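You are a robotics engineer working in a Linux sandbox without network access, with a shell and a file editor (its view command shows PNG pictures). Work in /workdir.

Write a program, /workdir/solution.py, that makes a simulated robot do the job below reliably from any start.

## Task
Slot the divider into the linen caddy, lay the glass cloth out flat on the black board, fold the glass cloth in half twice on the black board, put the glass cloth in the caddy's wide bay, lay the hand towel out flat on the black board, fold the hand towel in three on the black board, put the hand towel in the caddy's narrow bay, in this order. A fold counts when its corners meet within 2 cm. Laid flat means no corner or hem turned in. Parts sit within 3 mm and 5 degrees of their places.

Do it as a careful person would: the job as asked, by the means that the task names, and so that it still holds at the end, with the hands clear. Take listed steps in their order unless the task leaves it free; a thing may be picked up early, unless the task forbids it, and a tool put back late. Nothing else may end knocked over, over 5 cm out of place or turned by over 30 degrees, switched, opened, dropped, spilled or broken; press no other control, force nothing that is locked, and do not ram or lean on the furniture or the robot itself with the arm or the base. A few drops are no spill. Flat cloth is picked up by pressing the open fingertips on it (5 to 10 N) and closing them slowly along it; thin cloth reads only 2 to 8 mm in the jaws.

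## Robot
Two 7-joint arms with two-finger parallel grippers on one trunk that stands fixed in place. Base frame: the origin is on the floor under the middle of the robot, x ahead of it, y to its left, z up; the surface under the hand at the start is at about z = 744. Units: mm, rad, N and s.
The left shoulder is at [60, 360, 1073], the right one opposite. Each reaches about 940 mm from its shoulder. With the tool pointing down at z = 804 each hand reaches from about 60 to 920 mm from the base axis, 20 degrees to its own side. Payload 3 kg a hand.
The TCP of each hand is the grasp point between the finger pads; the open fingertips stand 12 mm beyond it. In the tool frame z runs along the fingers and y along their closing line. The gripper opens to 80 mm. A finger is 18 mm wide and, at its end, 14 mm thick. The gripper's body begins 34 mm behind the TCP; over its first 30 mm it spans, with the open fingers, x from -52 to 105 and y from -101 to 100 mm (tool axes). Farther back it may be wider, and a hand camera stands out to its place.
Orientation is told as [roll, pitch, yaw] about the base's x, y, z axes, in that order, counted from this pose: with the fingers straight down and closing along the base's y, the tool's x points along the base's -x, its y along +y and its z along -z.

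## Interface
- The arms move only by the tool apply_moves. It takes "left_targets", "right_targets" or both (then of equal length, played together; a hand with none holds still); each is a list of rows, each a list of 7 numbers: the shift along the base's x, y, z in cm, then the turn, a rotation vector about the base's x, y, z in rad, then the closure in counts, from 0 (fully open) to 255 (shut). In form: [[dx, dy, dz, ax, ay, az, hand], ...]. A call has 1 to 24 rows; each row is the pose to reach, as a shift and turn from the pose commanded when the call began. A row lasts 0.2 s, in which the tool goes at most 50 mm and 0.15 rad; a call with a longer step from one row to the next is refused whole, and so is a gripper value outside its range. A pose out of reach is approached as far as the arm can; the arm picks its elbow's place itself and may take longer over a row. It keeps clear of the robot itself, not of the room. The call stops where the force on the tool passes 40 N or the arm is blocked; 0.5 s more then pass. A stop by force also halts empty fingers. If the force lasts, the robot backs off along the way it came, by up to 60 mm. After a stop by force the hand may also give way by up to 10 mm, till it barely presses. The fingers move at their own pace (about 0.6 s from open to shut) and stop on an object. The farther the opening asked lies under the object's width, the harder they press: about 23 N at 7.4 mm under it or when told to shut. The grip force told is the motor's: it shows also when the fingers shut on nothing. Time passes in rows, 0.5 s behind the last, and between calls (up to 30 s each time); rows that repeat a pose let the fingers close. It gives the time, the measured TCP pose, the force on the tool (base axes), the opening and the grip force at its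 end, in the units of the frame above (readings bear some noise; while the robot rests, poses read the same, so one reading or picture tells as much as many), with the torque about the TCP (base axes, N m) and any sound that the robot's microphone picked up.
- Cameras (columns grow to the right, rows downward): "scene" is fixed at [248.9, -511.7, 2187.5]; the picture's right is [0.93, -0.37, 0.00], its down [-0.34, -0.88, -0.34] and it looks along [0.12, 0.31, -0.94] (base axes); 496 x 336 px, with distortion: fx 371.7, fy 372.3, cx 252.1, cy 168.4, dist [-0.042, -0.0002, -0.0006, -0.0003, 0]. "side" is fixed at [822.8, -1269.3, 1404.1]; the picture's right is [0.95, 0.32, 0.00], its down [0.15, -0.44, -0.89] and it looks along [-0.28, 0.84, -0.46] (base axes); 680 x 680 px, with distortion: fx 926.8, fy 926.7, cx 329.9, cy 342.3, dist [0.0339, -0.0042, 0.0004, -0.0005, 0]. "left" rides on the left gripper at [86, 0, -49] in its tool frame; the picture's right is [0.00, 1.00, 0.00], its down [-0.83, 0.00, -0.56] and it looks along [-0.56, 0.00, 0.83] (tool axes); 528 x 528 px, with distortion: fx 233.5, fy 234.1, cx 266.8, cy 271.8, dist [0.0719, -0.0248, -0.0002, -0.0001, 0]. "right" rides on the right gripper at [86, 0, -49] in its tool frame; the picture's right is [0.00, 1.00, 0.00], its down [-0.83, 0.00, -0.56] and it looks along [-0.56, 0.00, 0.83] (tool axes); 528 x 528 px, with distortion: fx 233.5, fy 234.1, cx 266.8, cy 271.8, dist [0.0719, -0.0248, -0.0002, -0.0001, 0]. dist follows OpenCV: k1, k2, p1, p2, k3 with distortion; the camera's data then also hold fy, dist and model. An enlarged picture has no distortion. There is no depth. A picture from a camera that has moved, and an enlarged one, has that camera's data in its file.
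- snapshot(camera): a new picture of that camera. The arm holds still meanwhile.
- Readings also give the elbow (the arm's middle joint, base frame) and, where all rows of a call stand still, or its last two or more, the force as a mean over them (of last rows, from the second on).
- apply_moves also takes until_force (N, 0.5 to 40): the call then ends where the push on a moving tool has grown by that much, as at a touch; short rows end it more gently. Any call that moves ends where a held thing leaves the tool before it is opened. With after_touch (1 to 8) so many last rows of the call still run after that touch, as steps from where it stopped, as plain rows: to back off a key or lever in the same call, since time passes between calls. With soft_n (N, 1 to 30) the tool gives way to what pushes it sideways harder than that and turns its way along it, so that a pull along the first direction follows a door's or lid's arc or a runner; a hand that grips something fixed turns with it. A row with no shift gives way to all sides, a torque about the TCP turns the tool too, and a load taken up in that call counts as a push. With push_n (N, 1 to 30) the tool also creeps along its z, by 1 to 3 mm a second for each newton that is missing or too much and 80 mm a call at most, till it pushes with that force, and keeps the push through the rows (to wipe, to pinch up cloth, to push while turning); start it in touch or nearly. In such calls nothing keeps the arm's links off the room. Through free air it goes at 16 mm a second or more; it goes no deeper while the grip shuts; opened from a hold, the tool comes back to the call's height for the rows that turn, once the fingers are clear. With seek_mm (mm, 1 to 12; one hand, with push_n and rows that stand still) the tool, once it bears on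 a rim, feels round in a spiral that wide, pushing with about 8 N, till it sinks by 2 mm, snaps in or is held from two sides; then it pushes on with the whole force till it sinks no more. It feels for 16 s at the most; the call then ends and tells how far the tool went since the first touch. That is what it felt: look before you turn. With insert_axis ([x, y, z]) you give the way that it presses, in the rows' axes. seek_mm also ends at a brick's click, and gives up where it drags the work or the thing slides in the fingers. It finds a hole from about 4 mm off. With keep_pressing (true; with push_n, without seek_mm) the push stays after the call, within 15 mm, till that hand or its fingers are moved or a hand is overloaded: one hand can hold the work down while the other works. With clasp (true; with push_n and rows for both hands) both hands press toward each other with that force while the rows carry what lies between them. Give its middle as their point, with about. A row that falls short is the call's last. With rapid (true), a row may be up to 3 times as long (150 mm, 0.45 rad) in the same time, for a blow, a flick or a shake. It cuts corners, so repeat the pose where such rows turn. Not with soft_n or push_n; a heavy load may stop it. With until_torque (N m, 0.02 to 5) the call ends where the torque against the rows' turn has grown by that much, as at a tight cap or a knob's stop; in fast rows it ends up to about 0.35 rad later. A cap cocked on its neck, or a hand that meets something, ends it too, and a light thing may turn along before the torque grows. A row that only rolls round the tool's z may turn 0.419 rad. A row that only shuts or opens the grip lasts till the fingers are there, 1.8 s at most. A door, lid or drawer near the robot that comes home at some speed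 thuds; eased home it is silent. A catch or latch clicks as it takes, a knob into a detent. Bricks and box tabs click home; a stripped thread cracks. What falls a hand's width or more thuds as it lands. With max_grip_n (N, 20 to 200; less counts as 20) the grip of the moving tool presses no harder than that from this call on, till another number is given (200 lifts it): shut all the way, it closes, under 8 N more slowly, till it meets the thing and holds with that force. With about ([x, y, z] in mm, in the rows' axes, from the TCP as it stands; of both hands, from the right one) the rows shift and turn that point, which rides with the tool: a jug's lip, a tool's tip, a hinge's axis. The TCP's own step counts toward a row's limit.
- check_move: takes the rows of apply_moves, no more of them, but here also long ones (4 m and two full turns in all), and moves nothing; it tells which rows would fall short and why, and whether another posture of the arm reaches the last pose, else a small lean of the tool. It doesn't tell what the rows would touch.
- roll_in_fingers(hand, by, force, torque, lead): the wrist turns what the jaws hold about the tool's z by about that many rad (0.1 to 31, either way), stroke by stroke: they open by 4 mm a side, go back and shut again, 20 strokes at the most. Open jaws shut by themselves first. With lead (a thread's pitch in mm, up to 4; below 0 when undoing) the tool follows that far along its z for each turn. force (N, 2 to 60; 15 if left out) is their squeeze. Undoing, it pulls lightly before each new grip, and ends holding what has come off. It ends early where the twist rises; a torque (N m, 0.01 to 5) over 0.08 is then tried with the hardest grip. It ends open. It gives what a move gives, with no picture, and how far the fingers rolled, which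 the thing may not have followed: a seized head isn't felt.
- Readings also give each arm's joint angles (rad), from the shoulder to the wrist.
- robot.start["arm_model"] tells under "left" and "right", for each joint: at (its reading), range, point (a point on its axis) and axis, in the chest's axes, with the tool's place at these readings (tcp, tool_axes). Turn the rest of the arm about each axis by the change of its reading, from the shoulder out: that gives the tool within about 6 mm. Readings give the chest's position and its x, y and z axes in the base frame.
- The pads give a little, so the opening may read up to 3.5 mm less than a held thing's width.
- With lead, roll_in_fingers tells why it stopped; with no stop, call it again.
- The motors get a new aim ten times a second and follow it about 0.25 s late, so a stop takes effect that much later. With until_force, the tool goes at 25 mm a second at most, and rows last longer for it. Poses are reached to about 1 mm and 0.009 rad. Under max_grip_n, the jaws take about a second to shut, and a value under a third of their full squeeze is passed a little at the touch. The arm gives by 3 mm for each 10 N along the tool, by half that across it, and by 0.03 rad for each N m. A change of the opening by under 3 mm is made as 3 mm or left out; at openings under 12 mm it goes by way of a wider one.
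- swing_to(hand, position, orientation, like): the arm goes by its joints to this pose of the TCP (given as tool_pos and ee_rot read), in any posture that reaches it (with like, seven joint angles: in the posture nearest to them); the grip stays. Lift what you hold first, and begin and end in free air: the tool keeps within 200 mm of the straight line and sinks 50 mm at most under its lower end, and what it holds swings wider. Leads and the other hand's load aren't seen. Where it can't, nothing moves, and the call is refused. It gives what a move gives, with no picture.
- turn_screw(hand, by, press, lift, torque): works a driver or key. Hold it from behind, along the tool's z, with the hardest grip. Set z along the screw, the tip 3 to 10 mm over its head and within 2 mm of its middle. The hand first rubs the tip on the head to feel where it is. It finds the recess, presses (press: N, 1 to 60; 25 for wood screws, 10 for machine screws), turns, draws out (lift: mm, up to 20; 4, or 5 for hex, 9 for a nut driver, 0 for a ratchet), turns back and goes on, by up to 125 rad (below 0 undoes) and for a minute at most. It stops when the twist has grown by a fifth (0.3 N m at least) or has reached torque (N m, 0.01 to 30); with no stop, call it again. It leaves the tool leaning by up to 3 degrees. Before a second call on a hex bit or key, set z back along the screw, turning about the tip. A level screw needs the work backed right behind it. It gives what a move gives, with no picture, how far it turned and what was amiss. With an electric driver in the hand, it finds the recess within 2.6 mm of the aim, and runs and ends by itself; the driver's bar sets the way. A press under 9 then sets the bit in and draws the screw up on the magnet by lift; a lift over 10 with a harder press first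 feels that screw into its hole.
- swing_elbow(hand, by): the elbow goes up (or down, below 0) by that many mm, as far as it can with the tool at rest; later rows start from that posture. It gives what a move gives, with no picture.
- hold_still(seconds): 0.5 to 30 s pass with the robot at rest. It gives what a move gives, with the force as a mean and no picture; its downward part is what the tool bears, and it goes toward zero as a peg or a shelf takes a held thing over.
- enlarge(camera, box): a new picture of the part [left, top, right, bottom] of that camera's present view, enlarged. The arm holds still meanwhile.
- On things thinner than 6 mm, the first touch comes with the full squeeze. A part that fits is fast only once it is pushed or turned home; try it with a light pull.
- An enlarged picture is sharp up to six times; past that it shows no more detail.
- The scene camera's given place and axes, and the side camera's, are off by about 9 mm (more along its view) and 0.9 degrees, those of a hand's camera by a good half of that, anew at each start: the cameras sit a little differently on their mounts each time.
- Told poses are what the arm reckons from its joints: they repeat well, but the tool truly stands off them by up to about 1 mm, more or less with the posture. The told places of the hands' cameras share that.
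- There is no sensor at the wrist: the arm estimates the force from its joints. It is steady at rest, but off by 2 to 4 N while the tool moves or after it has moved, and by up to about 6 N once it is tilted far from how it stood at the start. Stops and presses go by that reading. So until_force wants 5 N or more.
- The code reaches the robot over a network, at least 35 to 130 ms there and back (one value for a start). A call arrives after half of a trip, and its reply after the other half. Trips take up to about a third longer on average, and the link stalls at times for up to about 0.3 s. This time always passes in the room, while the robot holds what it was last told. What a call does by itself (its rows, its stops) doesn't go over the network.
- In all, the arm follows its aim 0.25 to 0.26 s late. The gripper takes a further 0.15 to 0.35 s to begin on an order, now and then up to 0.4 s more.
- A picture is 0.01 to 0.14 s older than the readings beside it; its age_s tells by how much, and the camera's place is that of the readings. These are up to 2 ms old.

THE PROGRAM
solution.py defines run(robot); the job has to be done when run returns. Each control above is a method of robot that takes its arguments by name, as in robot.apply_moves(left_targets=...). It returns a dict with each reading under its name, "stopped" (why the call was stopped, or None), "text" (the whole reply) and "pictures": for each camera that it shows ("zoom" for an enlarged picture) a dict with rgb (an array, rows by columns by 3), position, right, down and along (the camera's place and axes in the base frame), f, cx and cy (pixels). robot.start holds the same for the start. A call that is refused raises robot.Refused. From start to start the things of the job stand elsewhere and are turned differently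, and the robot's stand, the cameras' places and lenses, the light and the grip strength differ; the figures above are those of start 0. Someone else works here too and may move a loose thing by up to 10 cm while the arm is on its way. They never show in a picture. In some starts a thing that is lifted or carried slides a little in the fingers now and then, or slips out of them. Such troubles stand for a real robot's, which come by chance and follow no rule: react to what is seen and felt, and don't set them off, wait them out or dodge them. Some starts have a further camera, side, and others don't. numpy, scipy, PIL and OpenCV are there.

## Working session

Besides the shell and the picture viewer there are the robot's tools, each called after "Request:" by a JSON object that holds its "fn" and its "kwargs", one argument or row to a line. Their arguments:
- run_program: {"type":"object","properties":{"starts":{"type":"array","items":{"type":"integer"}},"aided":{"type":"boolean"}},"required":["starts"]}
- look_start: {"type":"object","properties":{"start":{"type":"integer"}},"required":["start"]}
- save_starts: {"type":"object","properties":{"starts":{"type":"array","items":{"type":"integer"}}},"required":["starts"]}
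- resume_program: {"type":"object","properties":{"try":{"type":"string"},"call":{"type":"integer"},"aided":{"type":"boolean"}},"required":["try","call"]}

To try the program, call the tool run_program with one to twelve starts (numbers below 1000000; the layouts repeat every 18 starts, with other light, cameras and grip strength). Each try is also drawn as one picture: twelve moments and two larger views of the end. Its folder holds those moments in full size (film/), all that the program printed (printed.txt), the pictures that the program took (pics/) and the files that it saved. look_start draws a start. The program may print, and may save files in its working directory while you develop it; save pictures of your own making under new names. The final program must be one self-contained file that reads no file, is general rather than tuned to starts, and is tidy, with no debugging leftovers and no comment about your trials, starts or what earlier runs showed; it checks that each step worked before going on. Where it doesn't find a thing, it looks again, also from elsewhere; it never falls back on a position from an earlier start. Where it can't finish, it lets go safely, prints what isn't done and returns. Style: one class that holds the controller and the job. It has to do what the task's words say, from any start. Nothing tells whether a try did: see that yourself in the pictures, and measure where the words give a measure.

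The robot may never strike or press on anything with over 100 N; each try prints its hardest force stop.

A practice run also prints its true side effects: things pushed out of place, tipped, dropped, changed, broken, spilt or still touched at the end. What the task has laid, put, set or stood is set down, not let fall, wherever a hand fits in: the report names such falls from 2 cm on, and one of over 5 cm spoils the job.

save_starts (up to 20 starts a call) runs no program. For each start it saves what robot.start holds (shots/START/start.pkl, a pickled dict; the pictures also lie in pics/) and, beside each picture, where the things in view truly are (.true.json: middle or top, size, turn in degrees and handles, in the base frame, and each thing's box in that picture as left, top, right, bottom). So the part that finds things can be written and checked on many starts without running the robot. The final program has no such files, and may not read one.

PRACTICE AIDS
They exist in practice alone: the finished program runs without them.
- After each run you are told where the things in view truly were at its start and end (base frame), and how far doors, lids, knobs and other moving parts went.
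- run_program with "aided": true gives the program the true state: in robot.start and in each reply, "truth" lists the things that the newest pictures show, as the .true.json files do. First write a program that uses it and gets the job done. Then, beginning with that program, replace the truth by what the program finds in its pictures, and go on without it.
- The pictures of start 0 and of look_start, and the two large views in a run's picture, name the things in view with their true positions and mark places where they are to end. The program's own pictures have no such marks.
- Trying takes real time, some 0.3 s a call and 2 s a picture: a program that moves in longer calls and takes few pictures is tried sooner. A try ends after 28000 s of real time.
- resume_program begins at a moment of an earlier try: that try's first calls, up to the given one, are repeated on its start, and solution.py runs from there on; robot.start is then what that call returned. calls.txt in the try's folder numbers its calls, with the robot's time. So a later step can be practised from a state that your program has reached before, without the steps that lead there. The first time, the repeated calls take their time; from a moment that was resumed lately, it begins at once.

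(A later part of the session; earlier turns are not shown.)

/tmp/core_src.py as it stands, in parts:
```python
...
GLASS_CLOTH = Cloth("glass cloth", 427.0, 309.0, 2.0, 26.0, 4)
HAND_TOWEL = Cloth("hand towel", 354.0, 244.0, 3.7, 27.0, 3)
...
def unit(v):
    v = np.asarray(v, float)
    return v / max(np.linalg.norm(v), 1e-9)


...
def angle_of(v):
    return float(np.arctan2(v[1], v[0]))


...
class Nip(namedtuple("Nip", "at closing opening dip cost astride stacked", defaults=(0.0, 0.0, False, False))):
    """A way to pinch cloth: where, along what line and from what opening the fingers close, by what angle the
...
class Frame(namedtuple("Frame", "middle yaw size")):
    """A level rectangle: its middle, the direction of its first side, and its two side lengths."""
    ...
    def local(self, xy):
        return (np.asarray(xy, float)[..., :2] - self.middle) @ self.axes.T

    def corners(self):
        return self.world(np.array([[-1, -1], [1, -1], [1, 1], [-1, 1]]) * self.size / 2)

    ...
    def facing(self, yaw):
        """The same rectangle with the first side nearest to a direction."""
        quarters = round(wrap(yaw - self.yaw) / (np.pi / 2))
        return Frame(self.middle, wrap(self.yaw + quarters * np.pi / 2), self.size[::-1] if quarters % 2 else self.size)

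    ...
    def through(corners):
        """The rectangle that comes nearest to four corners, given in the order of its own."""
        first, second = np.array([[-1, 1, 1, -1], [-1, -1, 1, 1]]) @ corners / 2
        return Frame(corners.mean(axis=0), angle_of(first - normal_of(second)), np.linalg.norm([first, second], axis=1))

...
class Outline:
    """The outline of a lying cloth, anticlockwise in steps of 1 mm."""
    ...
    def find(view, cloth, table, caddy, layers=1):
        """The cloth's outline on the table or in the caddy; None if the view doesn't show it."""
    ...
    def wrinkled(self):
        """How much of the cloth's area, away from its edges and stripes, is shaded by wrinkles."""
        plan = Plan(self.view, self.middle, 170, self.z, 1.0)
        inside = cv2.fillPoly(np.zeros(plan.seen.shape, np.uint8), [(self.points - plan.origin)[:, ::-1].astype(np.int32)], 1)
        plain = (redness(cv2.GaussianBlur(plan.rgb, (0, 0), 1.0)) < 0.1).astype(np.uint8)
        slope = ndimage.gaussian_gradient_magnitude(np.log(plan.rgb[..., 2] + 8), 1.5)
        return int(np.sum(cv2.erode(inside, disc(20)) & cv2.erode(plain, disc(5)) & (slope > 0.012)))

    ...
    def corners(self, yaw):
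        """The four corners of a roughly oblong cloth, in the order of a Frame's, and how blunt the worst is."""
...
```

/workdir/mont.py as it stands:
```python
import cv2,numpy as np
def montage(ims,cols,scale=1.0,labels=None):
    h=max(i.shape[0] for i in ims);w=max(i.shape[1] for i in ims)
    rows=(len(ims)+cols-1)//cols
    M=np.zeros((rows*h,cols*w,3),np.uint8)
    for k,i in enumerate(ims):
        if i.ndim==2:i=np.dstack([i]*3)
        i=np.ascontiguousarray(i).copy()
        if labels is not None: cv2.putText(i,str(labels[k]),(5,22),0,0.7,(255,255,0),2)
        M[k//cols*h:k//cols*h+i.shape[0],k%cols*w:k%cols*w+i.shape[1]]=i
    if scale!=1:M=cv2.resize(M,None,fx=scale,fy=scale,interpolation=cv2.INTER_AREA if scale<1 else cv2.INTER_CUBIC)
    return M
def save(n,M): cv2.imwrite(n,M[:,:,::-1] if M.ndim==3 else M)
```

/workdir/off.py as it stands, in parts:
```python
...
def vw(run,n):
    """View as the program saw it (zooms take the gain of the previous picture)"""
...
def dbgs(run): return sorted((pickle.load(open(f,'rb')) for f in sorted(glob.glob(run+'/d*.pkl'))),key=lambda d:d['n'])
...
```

View /workdir/view/a.png

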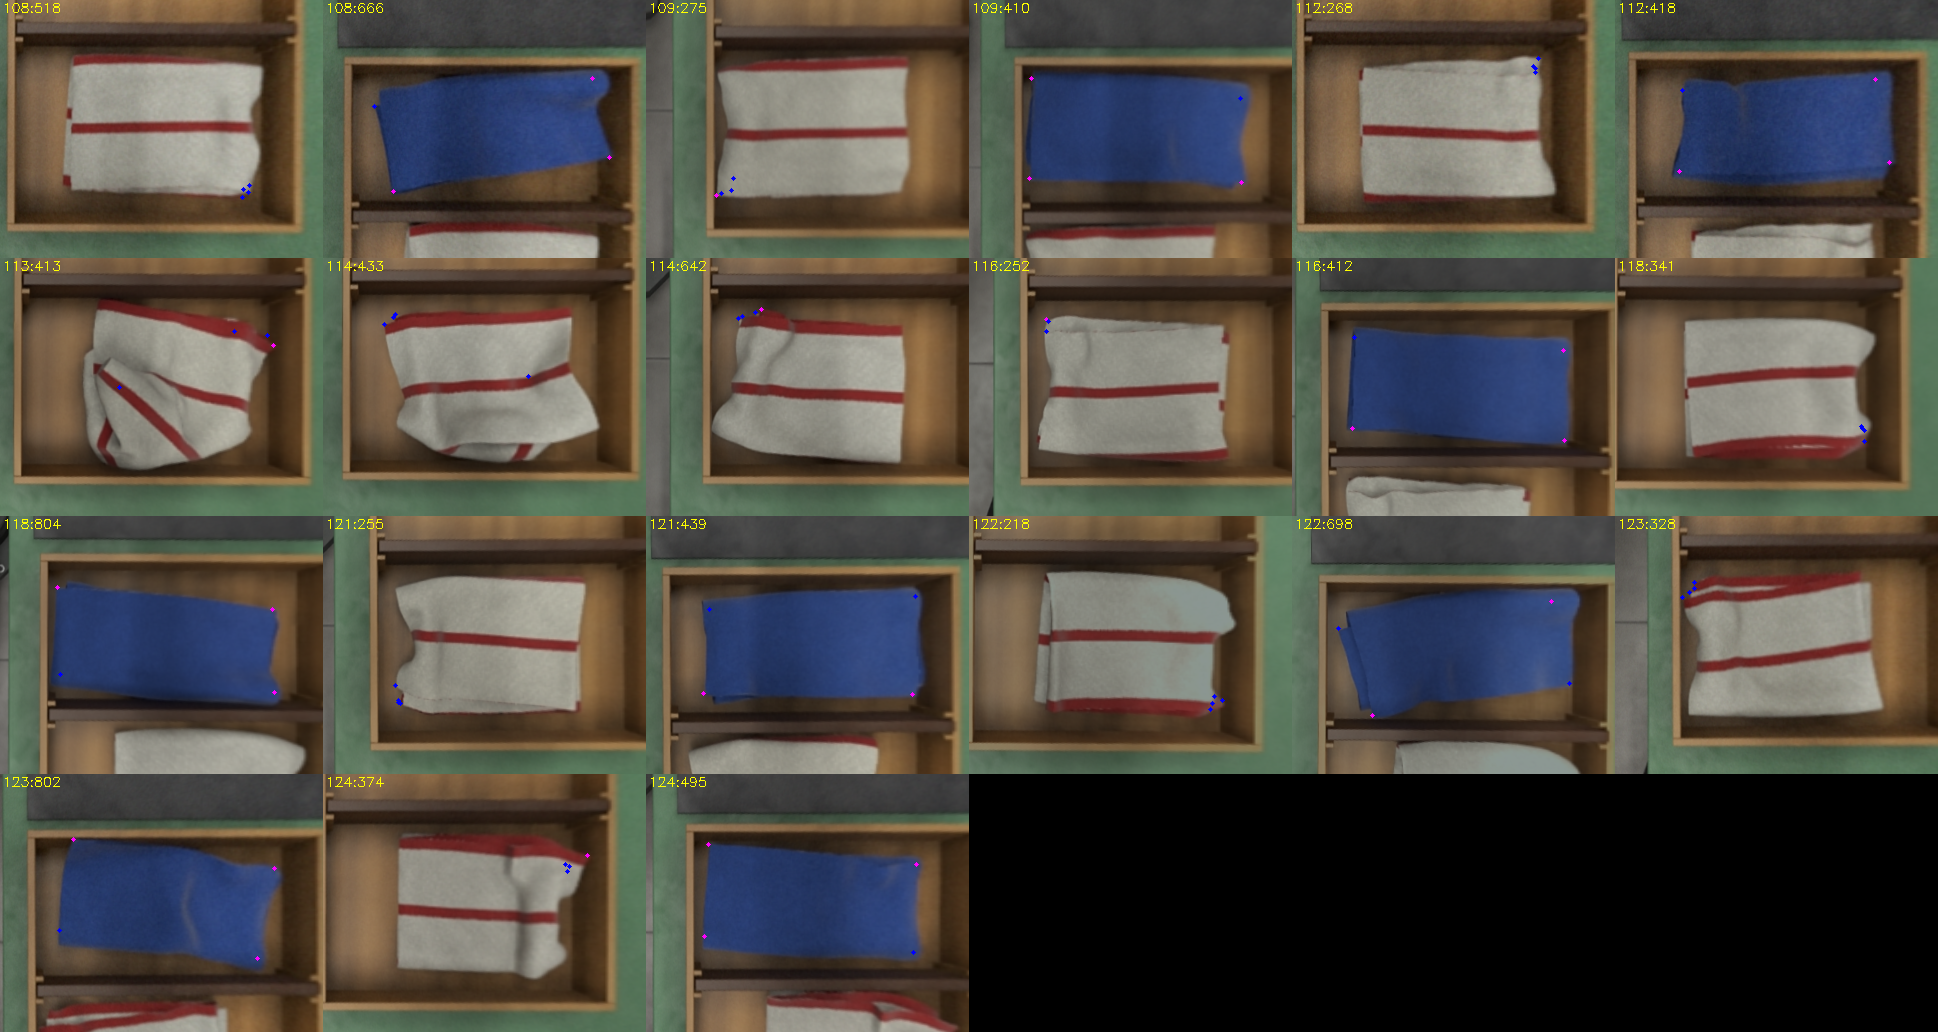

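```bash
cd /workdir && cat f5.py; python3 f5.py '102*' | cut -c1-220
```

```text
from off import *
np.set_printoptions(precision=0,suppress=True,linewidth=220)
for run in sorted(glob.glob('runs/'+sys.argv[1])):
    D=dbgs(run)
    for i,d in enumerate(D):
        if d['tag']!='fold down' or d['truth']['name'][0]!='g':continue
        me=[e for e in D if e['tag']=='measured' and d['n']<e['n']<d['n']+22]
        if not me or me[0]['layers']!=4:continue
        pre=[e for e in D if e['tag']=='measured' and e['n']<d['n']][-1];beh=[e for e in D if e['tag']=='behind' and e['n']<d['n']]
        S=[pre,beh[-1]]+[[e for e in D if e['tag']==t and d['n']-6<e['n']<d['n']+18][0] for t in('fold up','fold down','landed','smoothed')]
        way=d['way'];G=d['goals'];ac=unit((G['left']-G['right'])[:2]);h=beh[-1]['hand']
        L=lambda e:np.c_[(np.array(e['truth']['own_corners'])[:,:2]-G[h][:2])@np.array([way,ac*SIDE[h]]).T,np.array(e['truth']['own_corners'])[:,2]-744]
        o=np.argsort(L(S[-1])[:,2]+.2*L(S[2])[:,2]);P=(me[0]['outline']-G[h][:2])@np.array([way,ac*SIDE[h]]).T;near=P[np.abs(P[:,1])<8]
        print(run[-3:],h,'tries',len(beh),'w',np.round(d['w'],1).tolist(),'outline',near[:,0].min().round(),near[:,0].max().round())
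        for j in o: print('    ',' > '.join('%4d %3d %3d'%tuple(L(e)[j]) for e in S))
108 left tries 1 w [3.1, 4.0] outline -132.0 31.0
       42  50   4 >   27  26   4 >   28  26   4 >   23  27   4 >   23  27   2 >   23  27   1
       36  51   3 >   22  29   3 >   23  28   3 >   18  29   3 >   17  29   2 >   18  30   2
     -273  23  11 > -223   7  70 > -127  13 133 >   -7   3  49 >   35  19   1 >   36  21   1
     -271  22   1 > -223  10  59 > -127  17 122 >  -12   5  39 >   17  20   6 >   18  25   4
108 left tries 2 w [3.2, 5.0] outline -135.0 25.0
       40  24   1 >   21  26   1 >   21  26   1 >   21  26   1 >   21  26   1 >   20  25   1
       39  19  13 >   22  20  13 >   24  20  13 >   25  20  13 >   26  20  11 >   26  20   5
     -273  23   7 > -225   9  68 > -127   8 128 >   -8   7  46 >   15  23  13 >   16  23   9
     -266  26  12 > -223  13  79 > -124  11 140 >    0  11  53 >   24  23  12 >   24  22   7
109 right tries 2 w [4.6, 4.8] outline -132.0 30.0
       43  30   4 >   25  24   3 >   26  24   3 >   26  24   3 >   26  24   1 >   25  24   1
       28  35   4 >   10  26   4 >   11  26   4 >   10  26   3 >   10  26   3 >   11  17   2
     -266  32   5 > -227  31  56 > -129  33 116 >  -22  26  40 >    8  21  37 >   29  25  13
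     -270  31   1 > -227  29  50 > -128  30 109 >  -24  23  33 >    0  21  37 >   22  25  20
111 right tries 1 w [2.9, 3.4] outline -133.0 39.0
       47  16   1 >   28  25   1 >   28  25   1 >   28  25   1 >   28  25   1 >   24  23   1
       38  24   7 >    9  41   5 >    9  41   5 >    9  42   6 >    9  42   4 >    5  40   1
     -259  38  16 > -221  32  51 > -124  27 113 >  -13  26  34 >   16  28  19 >   24  30   8
     -267  37   7 > -225  32  57 > -128  26 120 >  -13  25  43 >   16  25  29 >   17  26  23
111 right tries 3 w [3.6, 2.9] outline -129.0 40.0
       42  27   1 >   23  27   1 >   21  28   1 >   21  28   1 >   24  27   1 >   24  27   1
       37  33  12 >   18  34  12 >   16  34  12 >   16  34  12 >   17  33   9 >   17  33   8
     -269  51   2 > -227  39  56 > -133  32 116 >  -19  23  40 >   13  28  15 >   15  29  13
     -265  38   5 > -224  31  56 > -126  24 118 >  -13  14  38 >   29  15  17 >   35  15  15
112 left tries 1 w [3.0, 4.4] outline -137.0 23.0
       47  13   1 >   25  15   1 >   25  15   1 >   26  16   1 >   26  16   1 >   25  16   1
       38  25   4 >   18  26   5 >   18  26   5 >   18  26   5 >   18  26   3 >   18  26   2
     -267  26   2 > -223  15  62 > -121  15 126 >   -9  18  41 >    6  24   7 >    6  26   6
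     -268  24   4 > -234  14  57 > -134  13 121 >  -21  17  42 >   20  26  18 >   22  26  14
113 left tries 1 w [3.9, 5.3] outline -136.0 23.0
       39  20   1 >   20  23   1 >   18  24   1 >   18  24   1 >   20  26   1 >   20  26   1
       38  11   1 >   20  14   1 >   18  15   1 >   18  15   1 >   18  15   1 >   17  15   1
     -268  20   1 > -222  14  46 > -124   9 108 >  -19   5  28 >    0   5  23 >   13   6  19
     -266  37  11 > -225  22  77 > -126  15 139 >   -5  14  55 >   18  24  17 >   20  25  13
113 left tries 2 w [3.2, 3.0] outline -136.0 24.0
       33  40  12 >   15  26  12 >   16  26  12 >   14  25  12 >   17  27  10 >   18  28   9
       31  42  14 >   13  28  14 >   14  28  14 >   12  28  14 >   15  29  11 >   15  29   9
     -273  28   4 > -227  16  63 > -129  21 125 >   -9  13  44 >   18  15  12 >   20  17   8
     -267  24  16 > -218  17  78 > -119  23 140 >    5  14  51 >   26  22   6 >   26  22   5
114 right tries 1 w [4.8, 5.1] outline -135.0 22.0
       43  21   5 >   21  29   4 >   21  29   5 >   21  29   4 >   21  29   5 >   21  29   5
       41  18  12 >   19  26  12 >   19  26  12 >   19  26  12 >   20  27   6 >   20  27   6
     -271  30   8 > -239  15  51 > -139  11 113 >  -27  15  39 >   16  22  17 >   18  24   9
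     -271  29   9 > -234  23  59 > -135  19 121 >  -19  21  44 >   20  22  12 >   21  22   9
114 left tries 3 w [5.1, 5.8] outline -139.0 21.0
       33  20   3 >   17  21   3 >   16  22   3 >   17  22   3 >   16  22   3 >   16  22   3
       30  24  12 >   14  26  12 >   13  26  12 >   13  26  12 >   17  26   9 >   17  26   8
     -276  31   7 > -239  27  59 > -141  25 121 >  -21  23  43 >   18  26  12 >   18  26  10
     -279  30   6 > -240  23  54 > -142  20 116 >  -25  19  39 >   11  21  20 >   14  23  11
116 right tries 1 w [3.5, 3.3] outline -134.0 23.0
       34  25   9 >   16  27   9 >   16  27   9 >   16  27   9 >   18  28   8 >   17  29   6
       38  22   9 >   20  23   9 >   20  23   9 >   20  23   9 >   21  24   7 >   20  25   6
     -269  25   1 > -226  17  56 > -126  16 120 >  -14  14  36 >    2  16  11 >    4  18   8
     -261  21   3 > -226   4  56 > -126   4 120 >  -14   1  37 >   12  12  18 >   19  17  16
118 left tries 1 w [2.4, 2.4] outline -132.0 28.0
       31  34   1 >   18  26   1 >   18  26   1 >   18  26   1 >   18  26   1 >   17  26   1
       30  36   6 >   17  29   6 >   17  29   7 >   17  30   5 >   17  30   3 >   16  29   3
     -279  35   1 > -245  28  42 > -147  28 106 >  -30  22  31 >    4  20  22 >   12  20  11
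     -279  30  13 > -234  21  75 > -136  21 139 >   -5  15  52 >   25  19   5 >   26  18   7
121 left tries 1 w [2.4, 4.8] outline -138.0 22.0
       37  34   3 >   27  23   3 >   26  22   3 >   25  23   3 >   26  23   2 >   26  21   2
       31  38   3 >   20  28   3 >   19  28   3 >   19  28   3 >   19  28   3 >   18  26   3
     -270  24   1 > -232  18  43 > -135  20 107 >  -25  14  27 >    0  23   6 >    1  23   6
     -271  23   2 > -231  14  52 > -134  17 114 >  -20  16  41 >   10  15  15 >   16  20  14
122 left tries 1 w [3.7, 6.3] outline -129.0 29.0
       35  34   8 >   20  28   8 >   24  28   8 >   24  28   8 >   24  28   8 >   25  28   7
       37  32   9 >   22  27   9 >   25  26   9 >   26  26   9 >   26  26   8 >   26  25   7
     -268  20  12 > -221   2  78 > -128   5 140 >  -10  12  55 >   30  16   9 >   30  19   7
     -267  26   1 > -225  21  55 > -132  24 118 >  -18  24  30 >   12  26  21 >   21  26  15
123 left tries 1 w [2.6, 3.4] outline -137.0 24.0
       28  30   3 >   22  21   3 >   22  21   3 >   21  21   3 >   21  22   1 >   21  20   1
       16  36  12 >   10  28  12 >   10  28  11 >   10  28  11 >   11  28  10 >   10  27  10
     -274  19  15 > -233  10  69 > -135  14 132 >   -8  11  49 >   22  17  11 >   22  17   8
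     -279  25   1 > -238  26  58 > -138  32 121 >  -15  28  41 >    6  24  15 >    7  24  12
124 right tries 1 w [3.8, 5.5] outline -139.0 21.0
       32  37   2 >   19  26   2 >   18  26   2 >   15  28   2 >   15  28   1 >   14  29   1
       32  34   4 >   18  23   4 >   17  23   4 >   16  25   4 >   16  26   4 >   15  26   3
     -271  24  18 > -234  25  60 > -135  27 118 >  -19  21  43 >   16  24  14 >   18  24   8
     -270  24   1 > -225  26  44 > -127  27 103 >  -19  20  27 >   -3  20  24 >    8  23  21
```

```bash
cd /workdir && rm -f view/a.png; python3 rv.py '102*' measured 'name=="g" and prev=="smoothed" and layers==4' 6 140 1.15
```

```text
16
```

View /workdir/view/a.png

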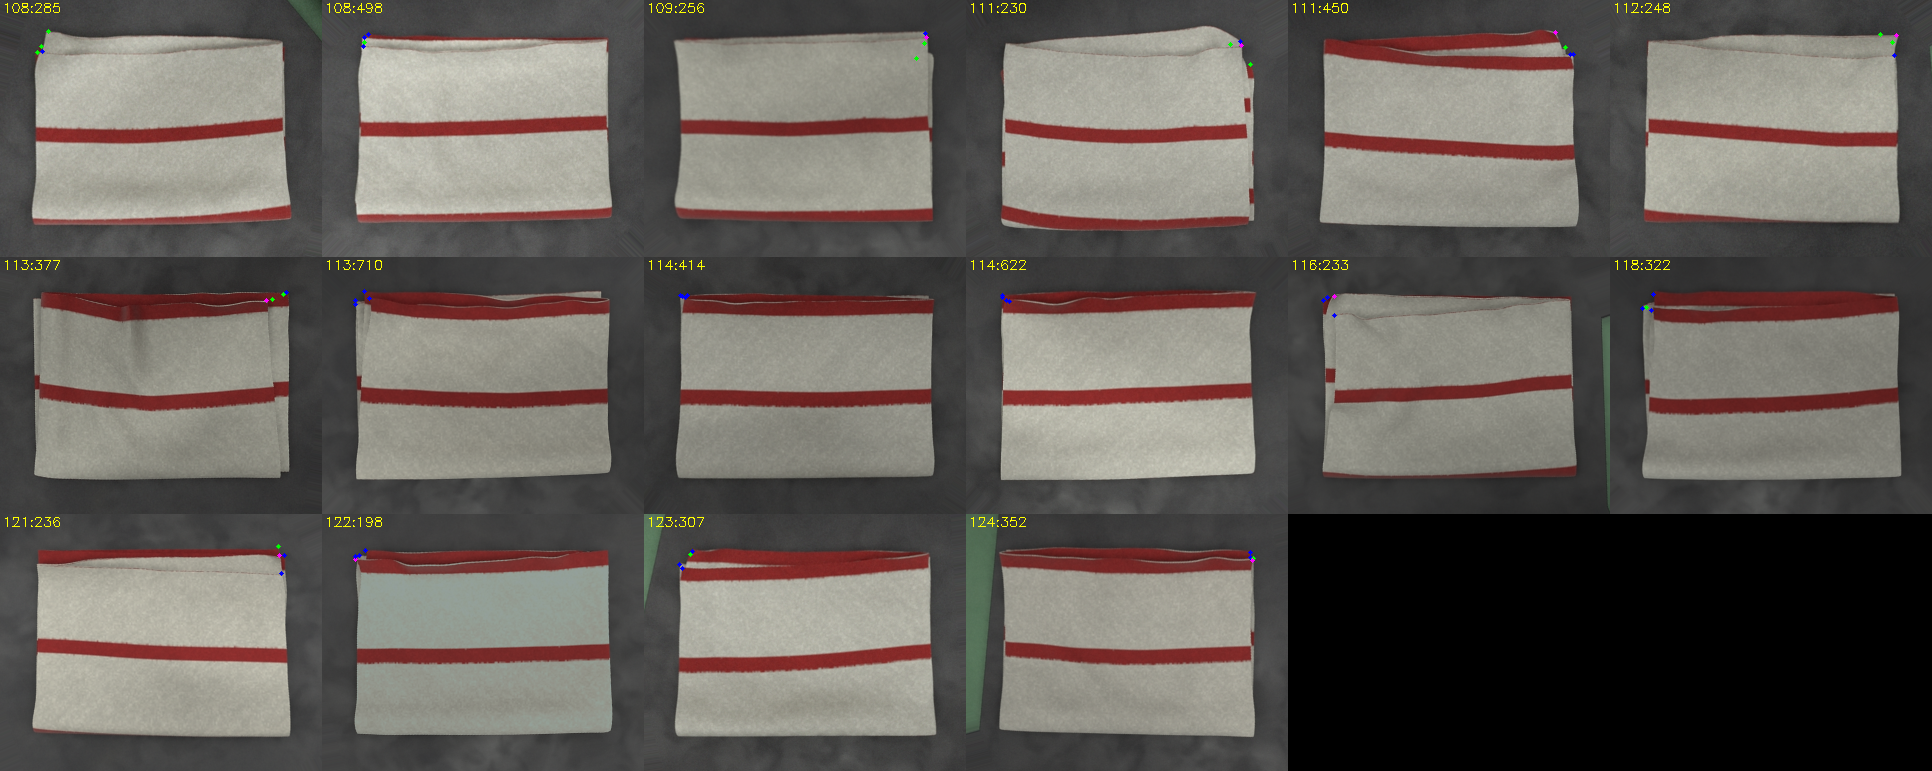

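```bash
cd /workdir && cat > f10.py <<'E'
from off import *
np.set_printoptions(precision=0,suppress=True,linewidth=220)
for run in sorted(sum((glob.glob('runs/'+a) for a in sys.argv[1].split(',')),[])):
    D=dbgs(run)
    for i,d in enumerate(D):
        if d['tag']!='stowed' or d['truth']['name'][0]!=sys.argv[2]:continue
        me=[e for e in D if e['tag']=='measured' and e['n']<d['n']]
        if not me: continue
        me=me[-1];pr=[e for e in D if e['tag']=='pair' and e['n']<d['n']][-1];nip=Nip(*pr['nips']['right'])
        cl=GLASS_CLOTH if sys.argv[2]=='g' else HAND_TOWEL
        F=Frame.through(np.array(me['corners'])).facing(angle_of(-nip.closing));C=np.array(me['truth']['own_corners']);A=F.local(C)
        v,p=vw(run,d['n']);e=p['extra'];o=Outline.find(v,cl,Frame(*e['table']),Frame(*e['caddy']),cl.layers);E=np.array(d['truth']['own_corners'])
        G=Frame.through(o.corners(e['caddy'][1])[0]);G=min((G.facing(G.yaw+k*np.pi/2) for k in range(4)),key=lambda G:np.abs(G.local(E)-A).sum());B=G.local(E)
        s=np.sign(A[0,1]);pe=[e for e in D if e['tag']=='peeled' and e['n']<d['n']][-1];P=np.array(pe['truth']['own_corners']);ca=[e for e in D if e['tag']=='carry' and pe['n']<e['n']<d['n']]
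        print(run[5:],d['n'],'w %.1f %.1f'%(pe['w'],ca[0]['w']),'open %.0f'%nip.opening,'size',F.size,G.size,'wr',o.wrinkled(),'yaw %.2f %.2f'%(F.yaw,G.yaw),'side',s)
        for j in np.argsort(C[:,2]): print('    ','%4d %3d %2d'%(A[j,0],A[j,1]*s,C[j,2]-744),*['| %4d %3d %2d'%(*(G.local(np.array(c['truth']['own_corners']))[j]*(1,s)),c['truth']['own_corners'][j][2]-746) for c in ca[-2:]+[d]])
E
python3 f10.py '102*,101*' g
```

```text
101_start101 469 w 8.3 7.5 open 68 size [216. 156.] [216. 155.] wr 142 yaw 1.64 -3.11 side 1.0
       86  56  1 |   61  47  6 |   81  47  4 |   88  52  1
      107  70  8 |   76  58 13 |  103  59  1 |  107  68  1
       97  73 19 |   57  72 36 |   99  64 10 |  105  71 11
       99  75 22 |   67  71 34 |  102  66  8 |  105  74 11
101_start102 281 w 9.0 7.7 open 68 size [216. 152.] [217. 153.] wr 63 yaw 1.24 -0.12 side -1.0
      103  82  1 |   77  64 10 |  104  57  1 |  105  61  1
      105  79  2 |   73  66 15 |  104  59  2 |  104  63  2
      102  81  9 |   68  72 18 |  100  65  4 |  101  70  4
      101  74 19 |   67  67 20 |   99  63 16 |  104  64 16
101_start104 404 w 5.3 5.3 open 68 size [214. 153.] [221. 144.] wr 1092 yaw 2.22 3.05 side -1.0
      119  39  1 |   99  42  2 |  109  55  1 |  109  62  1
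       95  73  1 |   91  55  1 |   95  66  1 |   95  68  1
       93  74 10 |   79  55 30 |   96  60 15 |  100  60 15
       98  70 13 |   86  51 25 |   99  63 18 |   98  68 18
101_start106 276 w 7.2 6.8 open 68 size [219. 155.] [203. 155.] wr 690 yaw 1.65 3.13 side -1.0
      100  77  1 |   80  53 20 |   90  70  1 |   90  75  1
      105  73  2 |   55  63 32 |   83  70  3 |   85  75  3
      109  75  2 |   57  63 33 |   83  69  5 |   85  69  2
      111  64 17 |   62  53 38 |   89  62 17 |  101  62  9
101_start92 332 w 6.2 6.0 open 76 size [217. 154.] [216. 149.] wr 3021 yaw 1.17 0.02 side -1.0
       95  51  1 |   45  51 19 |   59  55  7 |   60  57  1
      109  52  1 |   50  52 20 |   66  59 14 |   75  58  1
       96  60  9 |    8  49 50 |  -18  11 35 |   -7   4  6
      107  75 14 |   53  34 36 |   75  46 35 |   94  45 21
101_start94 349 w 7.4 7.0 open 68 size [216. 156.] [216. 150.] wr 1574 yaw -1.60 -3.06 side 1.0
      104  70  1 |   67  55 17 |   83  56  5 |   83  56  5
      106  79  3 |   67  64 16 |   85  65  1 |   85  65  1
      111  73  4 |   77  49 14 |   95  52  1 |   95  52  1
      104  76 13 |   71  62 25 |   92  62  7 |   92  62  7
101_start97 206 w 5.6 5.4 open 68 size [217. 162.] [215. 159.] wr 424 yaw -1.69 3.10 side -1.0
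       94  71  1 |   88  35 10 |  101  52  1 |  103  57  1
       88  66  2 |   79  42 30 |   90  52  2 |   91  56  2
       96  65 10 |    6  47 42 |   94  57 43 |  106  58 20
      104  83 14 |   89  56 44 |  108  70 15 |  106  80 17
101_start99 318 w 7.8 6.5 open 68 size [213. 159.] [216. 152.] wr 306 yaw 1.73 -2.97 side 1.0
      105  66  2 |  124  30  4 |  102  41  3 |  104  44  2
      110  70  4 |  133  30  1 |  112  43  1 |  114  47  1
      105  72  5 |  126  34  9 |  111  38  1 |  116  47  1
       99  87 13 |  132  58  8 |  105  69  4 |  105  73  4
102_start108 518 w 6.9 6.4 open 68 size [217. 157.] [222. 154.] wr 437 yaw 1.37 -0.07 side -1.0
      105  75  1 |   86  56 22 |  105  66  1 |  105  67  1
      100  81  5 |   76  71 38 |  103  75  1 |  103  78  1
      102  78  7 |   81  66 40 |  106  60 20 |  111  71  1
      103  70  9 |   62  63 40 |   97  56 30 |  108  62  5
102_start109 275 w 7.6 6.9 open 68 size [220. 157.] [220. 151.] wr 13 yaw -1.71 -3.12 side 1.0
      105  76  1 |   78  63 17 |   92  66  1 |   91  71  1
       98  62  2 |   66  57 20 |   87  51  3 |   89  56  3
      106  79 13 |   72  68 33 |   98  65  5 |  103  74  1
      106  72 20 |   79  62 33 |  106  63 19 |  109  73 13
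102_start112 268 w 8.7 7.5 open 68 size [215. 157.] [217. 159.] wr 459 yaw 1.50 0.07 side 1.0
       97  82  1 |   87  46 11 |  100  62  1 |  102  67  1
      108  75  2 |   79  56 26 |  102  60  1 |  103  65  1
      108  63  6 |   60  57 34 |   93  56 11 |   98  59  9
      108  79 14 |   64  72 39 |  102  70  7 |  103  76  8
102_start113 413 w 6.9 6.9 open 76 size [224. 147.] [193. 151.] wr 2511 yaw 1.14 -0.11 side 1.0
       94  58  1 |  -63 -12  1 |  -63 -12  1 |  -63 -12  1
       84  61  3 |   54  61  2 |   62  64  1 |   64  67  1
      112  73  5 |   67  65 15 |   83  73  1 |  102  67  3
      109  59 20 |   68  50 39 |   88  58 18 |  104  54 12
102_start114 433 w 9.0 8.0 open 68 size [219. 153.] [229. 136.] wr 2595 yaw -1.68 -3.04 side -1.0
      109  78  5 |  -21  -5  1 |  -48 -10  3 |  -48 -10  3
      107  78  6 |  119  65 17 |   99  75  1 |   99  77  1
      102  78  9 |  112  67 19 |  101  71  1 |  103  74  1
      104  76  9 |  107  69 28 |  113  64  1 |  114  67  1
102_start114 642 w 8.3 7.4 open 68 size [217. 156.] [210. 146.] wr 1166 yaw 1.81 3.02 side -1.0
      101  76  3 |   85  56  1 |   90  61  1 |   90  66  2
      105  77  8 |   43  72 19 |   56  73 18 |   72  73 11
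      105  78 10 |   34  73 16 |   48  77 20 |   67  77 17
      102  74 11 |   53  67 14 |   72  71 16 |   86  68  4
102_start116 252 w 7.7 6.8 open 68 size [215. 155.] [220. 155.] wr 532 yaw -1.59 3.09 side -1.0
      107  75  6 |   88  58 28 |  102  73  6 |  102  74  2
      103  78  6 |   89  56 21 |   99  71  4 |  100  73  1
       96  62  8 |   66  60 33 |   98  58 16 |  102  60  5
       95  77 16 |   65  74 36 |  101  71 16 |  103  73 13
102_start118 341 w 6.6 6.3 open 68 size [216. 156.] [223. 144.] wr 22 yaw 1.41 -0.01 side -1.0
      113  68  1 |   62  37 10 |   93  39  1 |   99  44  1
      116  66  3 |   57  47 18 |   94  40  2 |  100  46  2
      105  77  7 |   51  63 37 |   96  55  5 |  100  61  4
      106  63 11 |   48  50 32 |   93  41 11 |   98  47  8
102_start121 255 w 5.9 5.6 open 68 size [217. 158.] [217. 147.] wr 512 yaw 1.82 -3.12 side 1.0
      102  83  2 |  102  55  1 |  105  65  1 |  105  65  2
      107  75  3 |  100  49  7 |  105  63  3 |  105  63  3
      104  59  6 |   90  29 18 |  107  43  1 |  108  45  1
      100  73 14 |   95  53 24 |  102  64 11 |  103  65 11
102_start122 218 w 8.9 7.8 open 68 size [219. 157.] [213. 147.] wr 403 yaw 1.50 -0.10 side -1.0
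      109  73  7 |   76  45  9 |  102  43  2 |  105  49  4
      106  74  7 |   71  55 12 |  101  50  2 |  104  57  4
      100  79  7 |   72  58 23 |   98  56  3 |  101  65  5
      107  69 15 |   77  44 29 |  108  45 16 |  112  53  7
102_start123 328 w 8.8 7.5 open 68 size [218. 157.] [219. 159.] wr 763 yaw 1.78 -3.11 side -1.0
      101  77  1 |   65  65 22 |   93  65  1 |   96  68  1
       98  78  8 |   64  67 30 |   93  70 11 |   96  74  3
      108  66 10 |   72  52 21 |   99  55 14 |  102  63  2
      105  63 12 |   73  48 34 |  101  53 23 |  110  56  9
102_start124 374 w 8.0 7.5 open 68 size [218. 157.] [207. 138.] wr 2144 yaw -1.49 -0.07 side 1.0
      110  73  1 |   76  46  1 |   97  55  1 |   97  55  1
      107  74  3 |   71  41 15 |   95  49  2 |   95  49  2
      105  77  8 |   72  48 16 |   92  57  2 |   92  57  2
      105  67 21 |   62  53 49 |   89  62 36 |   90  62 35
```

```bash
cd /workdir && cat > f11.py <<'E'
from off import *
np.set_printoptions(precision=0,suppress=True,linewidth=220)
for run in sorted(sum((glob.glob('runs/'+a) for a in sys.argv[1].split(',')),[])):
    D=dbgs(run)
    for i,d in enumerate(D):
        if d['tag']!='fold down' or d['truth']['name'][0]!=sys.argv[2]:continue
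        me=[e for e in D if e['tag']=='measured' and d['n']<e['n']<d['n']+22]
        if not me or me[0]['layers']!=int(sys.argv[3]):continue
        S=[[e for e in D if e['tag']==t and d['n']-6<e['n']<d['n']+18][0] for t in('fold up','fold down','landed','smoothed')]
        way=d['way'];G=d['goals'];ac=unit((G['left']-G['right'])[:2]);M=(G['left']+G['right'])[:2]/2
        L=lambda e:np.c_[(np.array(e['truth']['own_corners'])[:,:2]-M)@np.array([way,ac]).T,np.array(e['truth']['own_corners'])[:,2]-744]
        A=L(S[0]);o=np.argsort((A[:,2]>35)*1000+A[:,1])
        print(run[-3:],me[0]['n'],'w',np.round(d['w'],1).tolist(),'way %.1f'%angle_of(way),'seen',np.array(S[0]['seen']).ravel(),me[0]['errors'] if 'errors' in me[0] else '')
        print('    ',*[' > '.join('%4d %4d %2d'%tuple(L(e)[j]) for e in (S[::3] if A[j,2]<35 else S[1:]))+' |' for j in o])
E
python3 f11.py '102*' h 3; python3 f11.py '102*' h 2
```

```text
108 645 w [2.5, 2.5] way -2.9 seen [ 7. -1. 10.  3.] [3. 9. 2. 9.]
     -111 -121 13 > -106 -121 10 | -108  121 10 > -100  123  9 |  -11 -119 39 >   -7 -127 21 >   -5 -127 20 |   -9  119 42 >   -4  118 25 >    2  116 23 |
109 391 w [2.5, 3.7] way -0.1 seen [ 5. -1.  2. -2.] [-1.  7.  0. 14.]
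     -114 -123 15 >  -99 -129 12 | -113  116 13 > -108  112 18 |  -16 -121 32 >    0 -124 27 >    1 -123 22 |  -10  118 43 >   -7  123 21 >   -9  122 20 |
112 398 w [2.4, 2.5] way -3.0 seen [11. -6.  3. -5.] [ 4.  9. -1. 16.]
     -123 -120 10 > -110 -119 23 | -107  123 12 > -106  123 10 |  -13 -120 43 >  -13 -122 17 >  -12 -122 17 |  -10  123 32 >   -6  124 23 >   -7  125 22 |
116 392 w [2.9, 2.6] way -2.9 seen [6. 2. 9. 1.] [ 1.  6.  1. 10.]
     -113 -117 12 > -110 -118 12 | -111  123 11 > -108  123 10 |  -10 -117 40 >   -9 -121 21 >   -9 -120 20 |  -15  124 33 >   -7  123 25 >   -6  123 24 |
118 441 w [2.4, 2.4] way -3.1 seen [ 8. -1.  6.  2.] [ 2. 11. -1. 18.]
     -125 -116 14 > -105 -115 23 | -106  125 10 > -106  126 10 |  -10 -118 42 >  -11 -123 16 >  -12 -123 15 |  -11  123 35 >   -7  124 22 >   -8  124 20 |
118 580 w [3.9, 2.4] way -0.0 seen [ 8. -1.  5. -2.] [ 1.  9. -0. 23.]
     -123 -117 10 > -100 -119 22 | -111  124 13 >  -95  124 24 |  -16 -113 38 >    0 -120 13 >   -1 -120 12 |  -13  121 32 >    6  123 22 >    5  121 17 |
118 784 w [2.7, 2.1] way 0.1 seen [6. 3. 2. 4.] [-4. 16.  1. 17.]
     -121 -122 10 > -104 -123 23 | -116  118 15 > -112  119 13 |  -10 -114 42 >   -7 -117 14 >   -6 -117 13 |   -9  122 41 >  -12  129 21 >  -13  127 19 |
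121 420 w [2.6, 2.3] way -3.1 seen [5. 3. 3. 6.] [1. 8. 0. 9.]
     -107 -121 10 > -106 -119 12 | -111  117  9 > -101  119  9 |  -11 -110 42 >   -1 -116 21 >   -3 -116 19 |   -9  122 42 >   -8  128 23 >   -1  126 21 |
122 391 w [4.1, 2.6] way -2.7 seen [2. 0. 4. 1.] [-4.  8.  3. 19.]
     -102 -123 12 >  -99 -124 12 | -118  118 19 > -101  115 25 |   -5 -117 40 >    3 -119 22 >    6 -119 20 |  -20  126 35 >   -3  128 19 >   -1  126 15 |
122 678 w [4.1, 2.6] way -2.8 seen [ 1.  2.  1. -3.] [14. -1. -7. 14.]
     -123 -109 12 > -105 -109 24 |  -88  132 11 >  -86  131 11 |  -19 -120 41 >   -9 -123 13 >   -8 -124 11 |   -6  124 38 >   22  116 19 >   21  113 16 |
123 482 w [2.6, 4.0] way 0.1 seen [5. 6. 7. 2.] [ 1.  5. -4. 20.]
     -105 -127 10 > -104 -128 10 | -117  113 19 > -102  113 22 |  -11 -121 32 >   -2 -123 28 >   -1 -125 24 |  -18  121 36 >   -4  121 20 >   -1  120 16 |
123 636 w [3.8, 3.6] way 0.0 seen [5. 1. 8. 5.] [ 9. 10. -2. 18.]
     -106 -121 10 >  -99 -123 10 | -118  119 14 > -103  116 25 |   -6 -119 40 >    8 -119 28 >   14 -119 19 |  -21  119 32 >   -5  124 32 >   -2  124 25 |
123 782 w [2.7, 3.9] way 0.0 seen [ 6.  2.  3. -0.] [ 0. 11. -2. 15.]
     -108 -125 14 > -104 -127 14 | -112  115 16 > -107  114 18 |  -15 -119 33 >   -2 -120 26 >    0 -121 23 |  -14  122 37 >   -6  126 20 >   -8  125 18 |
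124 474 w [2.8, 2.8] way 0.1 seen [ 3.  0.  2. -3.] [ 2.  7. -2. 11.]
     -110 -124 12 > -107 -124 10 | -117  115 12 > -109  115 19 |  -13 -123 33 >   -8 -125 23 >   -7 -124 22 |  -11  118 43 >   -9  121 20 >   -9  121 20 |
108 617 w [2.5, 2.5] way 0.2 seen [ 8.  5. 12.  6.] [-1.  5.  1. 15.]
      134 -128  8 >  129 -128  8 |  133  118  3 >  126  119  3 |   -6 -121 38 >    7 -120 13 >    6 -122 13 |  -12  114 38 >   -1  120 11 >   -4  121 11 |
109 364 w [2.5, 5.8] way 3.1 seen [ 18. -13.  10. -15.] [-2.  3. -2. 11.]
      122 -119  3 >  120 -117  3 |  132  127  6 >  125  129  6 |  -17 -117 29 >    1 -118  9 >    5 -118 10 |   -3  116 41 >    8  123 14 >    6  123 13 |
112 369 w [2.5, 2.4] way 0.1 seen [20.  3. 29.  1.] [ 0.  5. -1. 13.]
      127 -128  7 >  122 -128  7 |  125  119  3 >  120  120  3 |   -7 -119 32 >    8 -118  9 >    7 -119  9 |  -14  116 36 >   -1  122 12 >   -2  123 13 |
116 363 w [2.6, 2.4] way 0.3 seen [nan nan 20. -1.] [-3.  3. -4. 10.]
      127 -122  7 >  119 -123  7 |  123  125  3 >  116  125  3 |   -7 -114 39 >    2 -117 12 >    0 -116 12 |  -11  115 34 >    0  123  9 >   -2  122 10 |
118 413 w [2.4, 2.1] way 0.1 seen [12.  4. 25.  6.] [ 1.  8.  1. 15.]
      123 -131  7 >  117 -131  7 |  121  116  4 >  116  116  4 |   -1 -111 39 >    7 -115 14 >    6 -115 14 |  -20  126 29 >   -8  126 10 >   -8  126  9 |
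118 552 w [2.4, 2.4] way 3.1 seen [19. 13. 30. 12.] [-4.  6.  2. 13.]
      135 -129  3 >  129 -129  3 |  123  115  3 >  117  116  3 |   -3 -116 38 >   12 -119  9 >   11 -119  9 |  -12  121 43 >    2  124 12 >    0  125 12 |
118 698 w [2.7, 2.1] way 1.3 seen [nan nan nan nan] [19.  5. -4. 13.]
      154  -91  3 >  148  -91  3 |  133  151  6 >  124  154  6 |  -12 -119 29 >   -5 -116  9 >   -7 -115  9 |  -15  119 26 >    6  125  8 >    7  126  8 |
118 756 w [2.4, 2.4] way -3.1 seen [ 3. -7. -9. -5.] [ 0.  7.  3. 15.]
      122 -118  3 >  115 -119  3 |  136  130  3 >  129  129  3 |  -18 -120 30 >    2 -118 12 >    0 -117  9 |   -2  121 38 >    9  125 14 >    8  125 14 |
121 392 w [2.5, 2.8] way 0.1 seen [ nan  nan  16. -12.] [-3.  6. -1. 15.]
      124 -123  3 >  120 -122  3 |  133  121  3 >  127  123  3 |  -13 -117 32 >   -2 -115 19 >   -1 -116 11 |   -9  119 35 >    3  120  9 >    2  121  9 |
122 360 w [3.3, 2.6] way 0.4 seen [nan nan nan nan] [ 6.  4. -5. 13.]
      142 -109  3 >  136 -107  3 |  131  139  4 >  123  140  4 |  -10 -119 36 >    0 -121 13 >    0 -120 12 |  -15  122 25 >   12  120  9 >   10  121  9 |
122 497 w [3.7, 2.6] way 0.4 seen [-16.  31.  19.  30.] [-18.   4.  -1.   2.]
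      142 -143  8 >  138 -143  8 |  103  104  4 >  100  103  4 |   10 -115 38 >   38 -112  9 >   39 -110  9 |  -26  118 39 >  -28  125 11 >  -27  124  7 |
122 647 w [2.6, 3.0] way 0.5 seen [nan nan nan nan] [-2.  3. 11.  8.]
      128 -150  4 >  122 -150  4 |  145   95  7 >  138   96  7 |   -8 -121 35 >    8 -120 17 >    8 -122 11 |  -10  114 37 >   -6  121 11 >   -8  119 11 |
123 397 w [2.2, 2.7] way -3.1 seen [  9. -22.   0. -18.] [-7.  4. -2.  8.]
      121 -117  7 >  116 -118  7 |  139  127  3 >  133  128  3 |  -17 -119 32 >   -2 -123 11 >   -3 -126  8 |   -3  116 40 >   24  113 10 >   23  112 10 |
123 454 w [2.5, 2.5] way -3.1 seen [  5. -19. -10. -16.] [-2.  4. -1.  8.]
      119 -115  4 >  115 -114  4 |  141  132  3 >  131  134  3 |  -20 -123 32 >   -9 -123 11 >   -9 -120  9 |   -1  119 38 >   15  119 14 >   13  121 13 |
123 608 w [2.5, 3.0] way -3.1 seen [ 16. -12.  18. -11.] [-3.  4.  2. 15.]
      132 -124  3 >  129 -123  3 |  133  122  3 >  123  124  3 |  -10 -117 33 >    2 -125 11 >    0 -127 11 |  -15  118 31 >    1  114 12 >    1  114 11 |
123 754 w [2.6, 2.7] way -3.1 seen [ -5. -17. -14. -14.] [-3.  4. -2. 10.]
      127 -117  4 >  121 -118  4 |  140  128  3 >  133  129  3 |  -12 -121 38 >   -2 -121 17 >   -1 -121 13 |   -3  119 39 >   13  117 13 >   12  118 14 |
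124 446 w [2.5, 3.0] way -3.1 seen [ 13. -20.  -6. -16.] [-3.  4. -3.  9.]
      121 -113  3 >  115 -114  3 |  137  134  5 >  129  134  6 |  -20 -122 34 >   -1 -118 12 >   -2 -119 10 |    0  114 34 >   13  120 10 >   11  122 11 |
```

```bash
cd /workdir && rm -f view/a.png; python3 rv.py '102*' measured 'name=="h" and prev=="smoothed" and st in(118,122,123,108)' 7 160 0.85
```

```text
21
```

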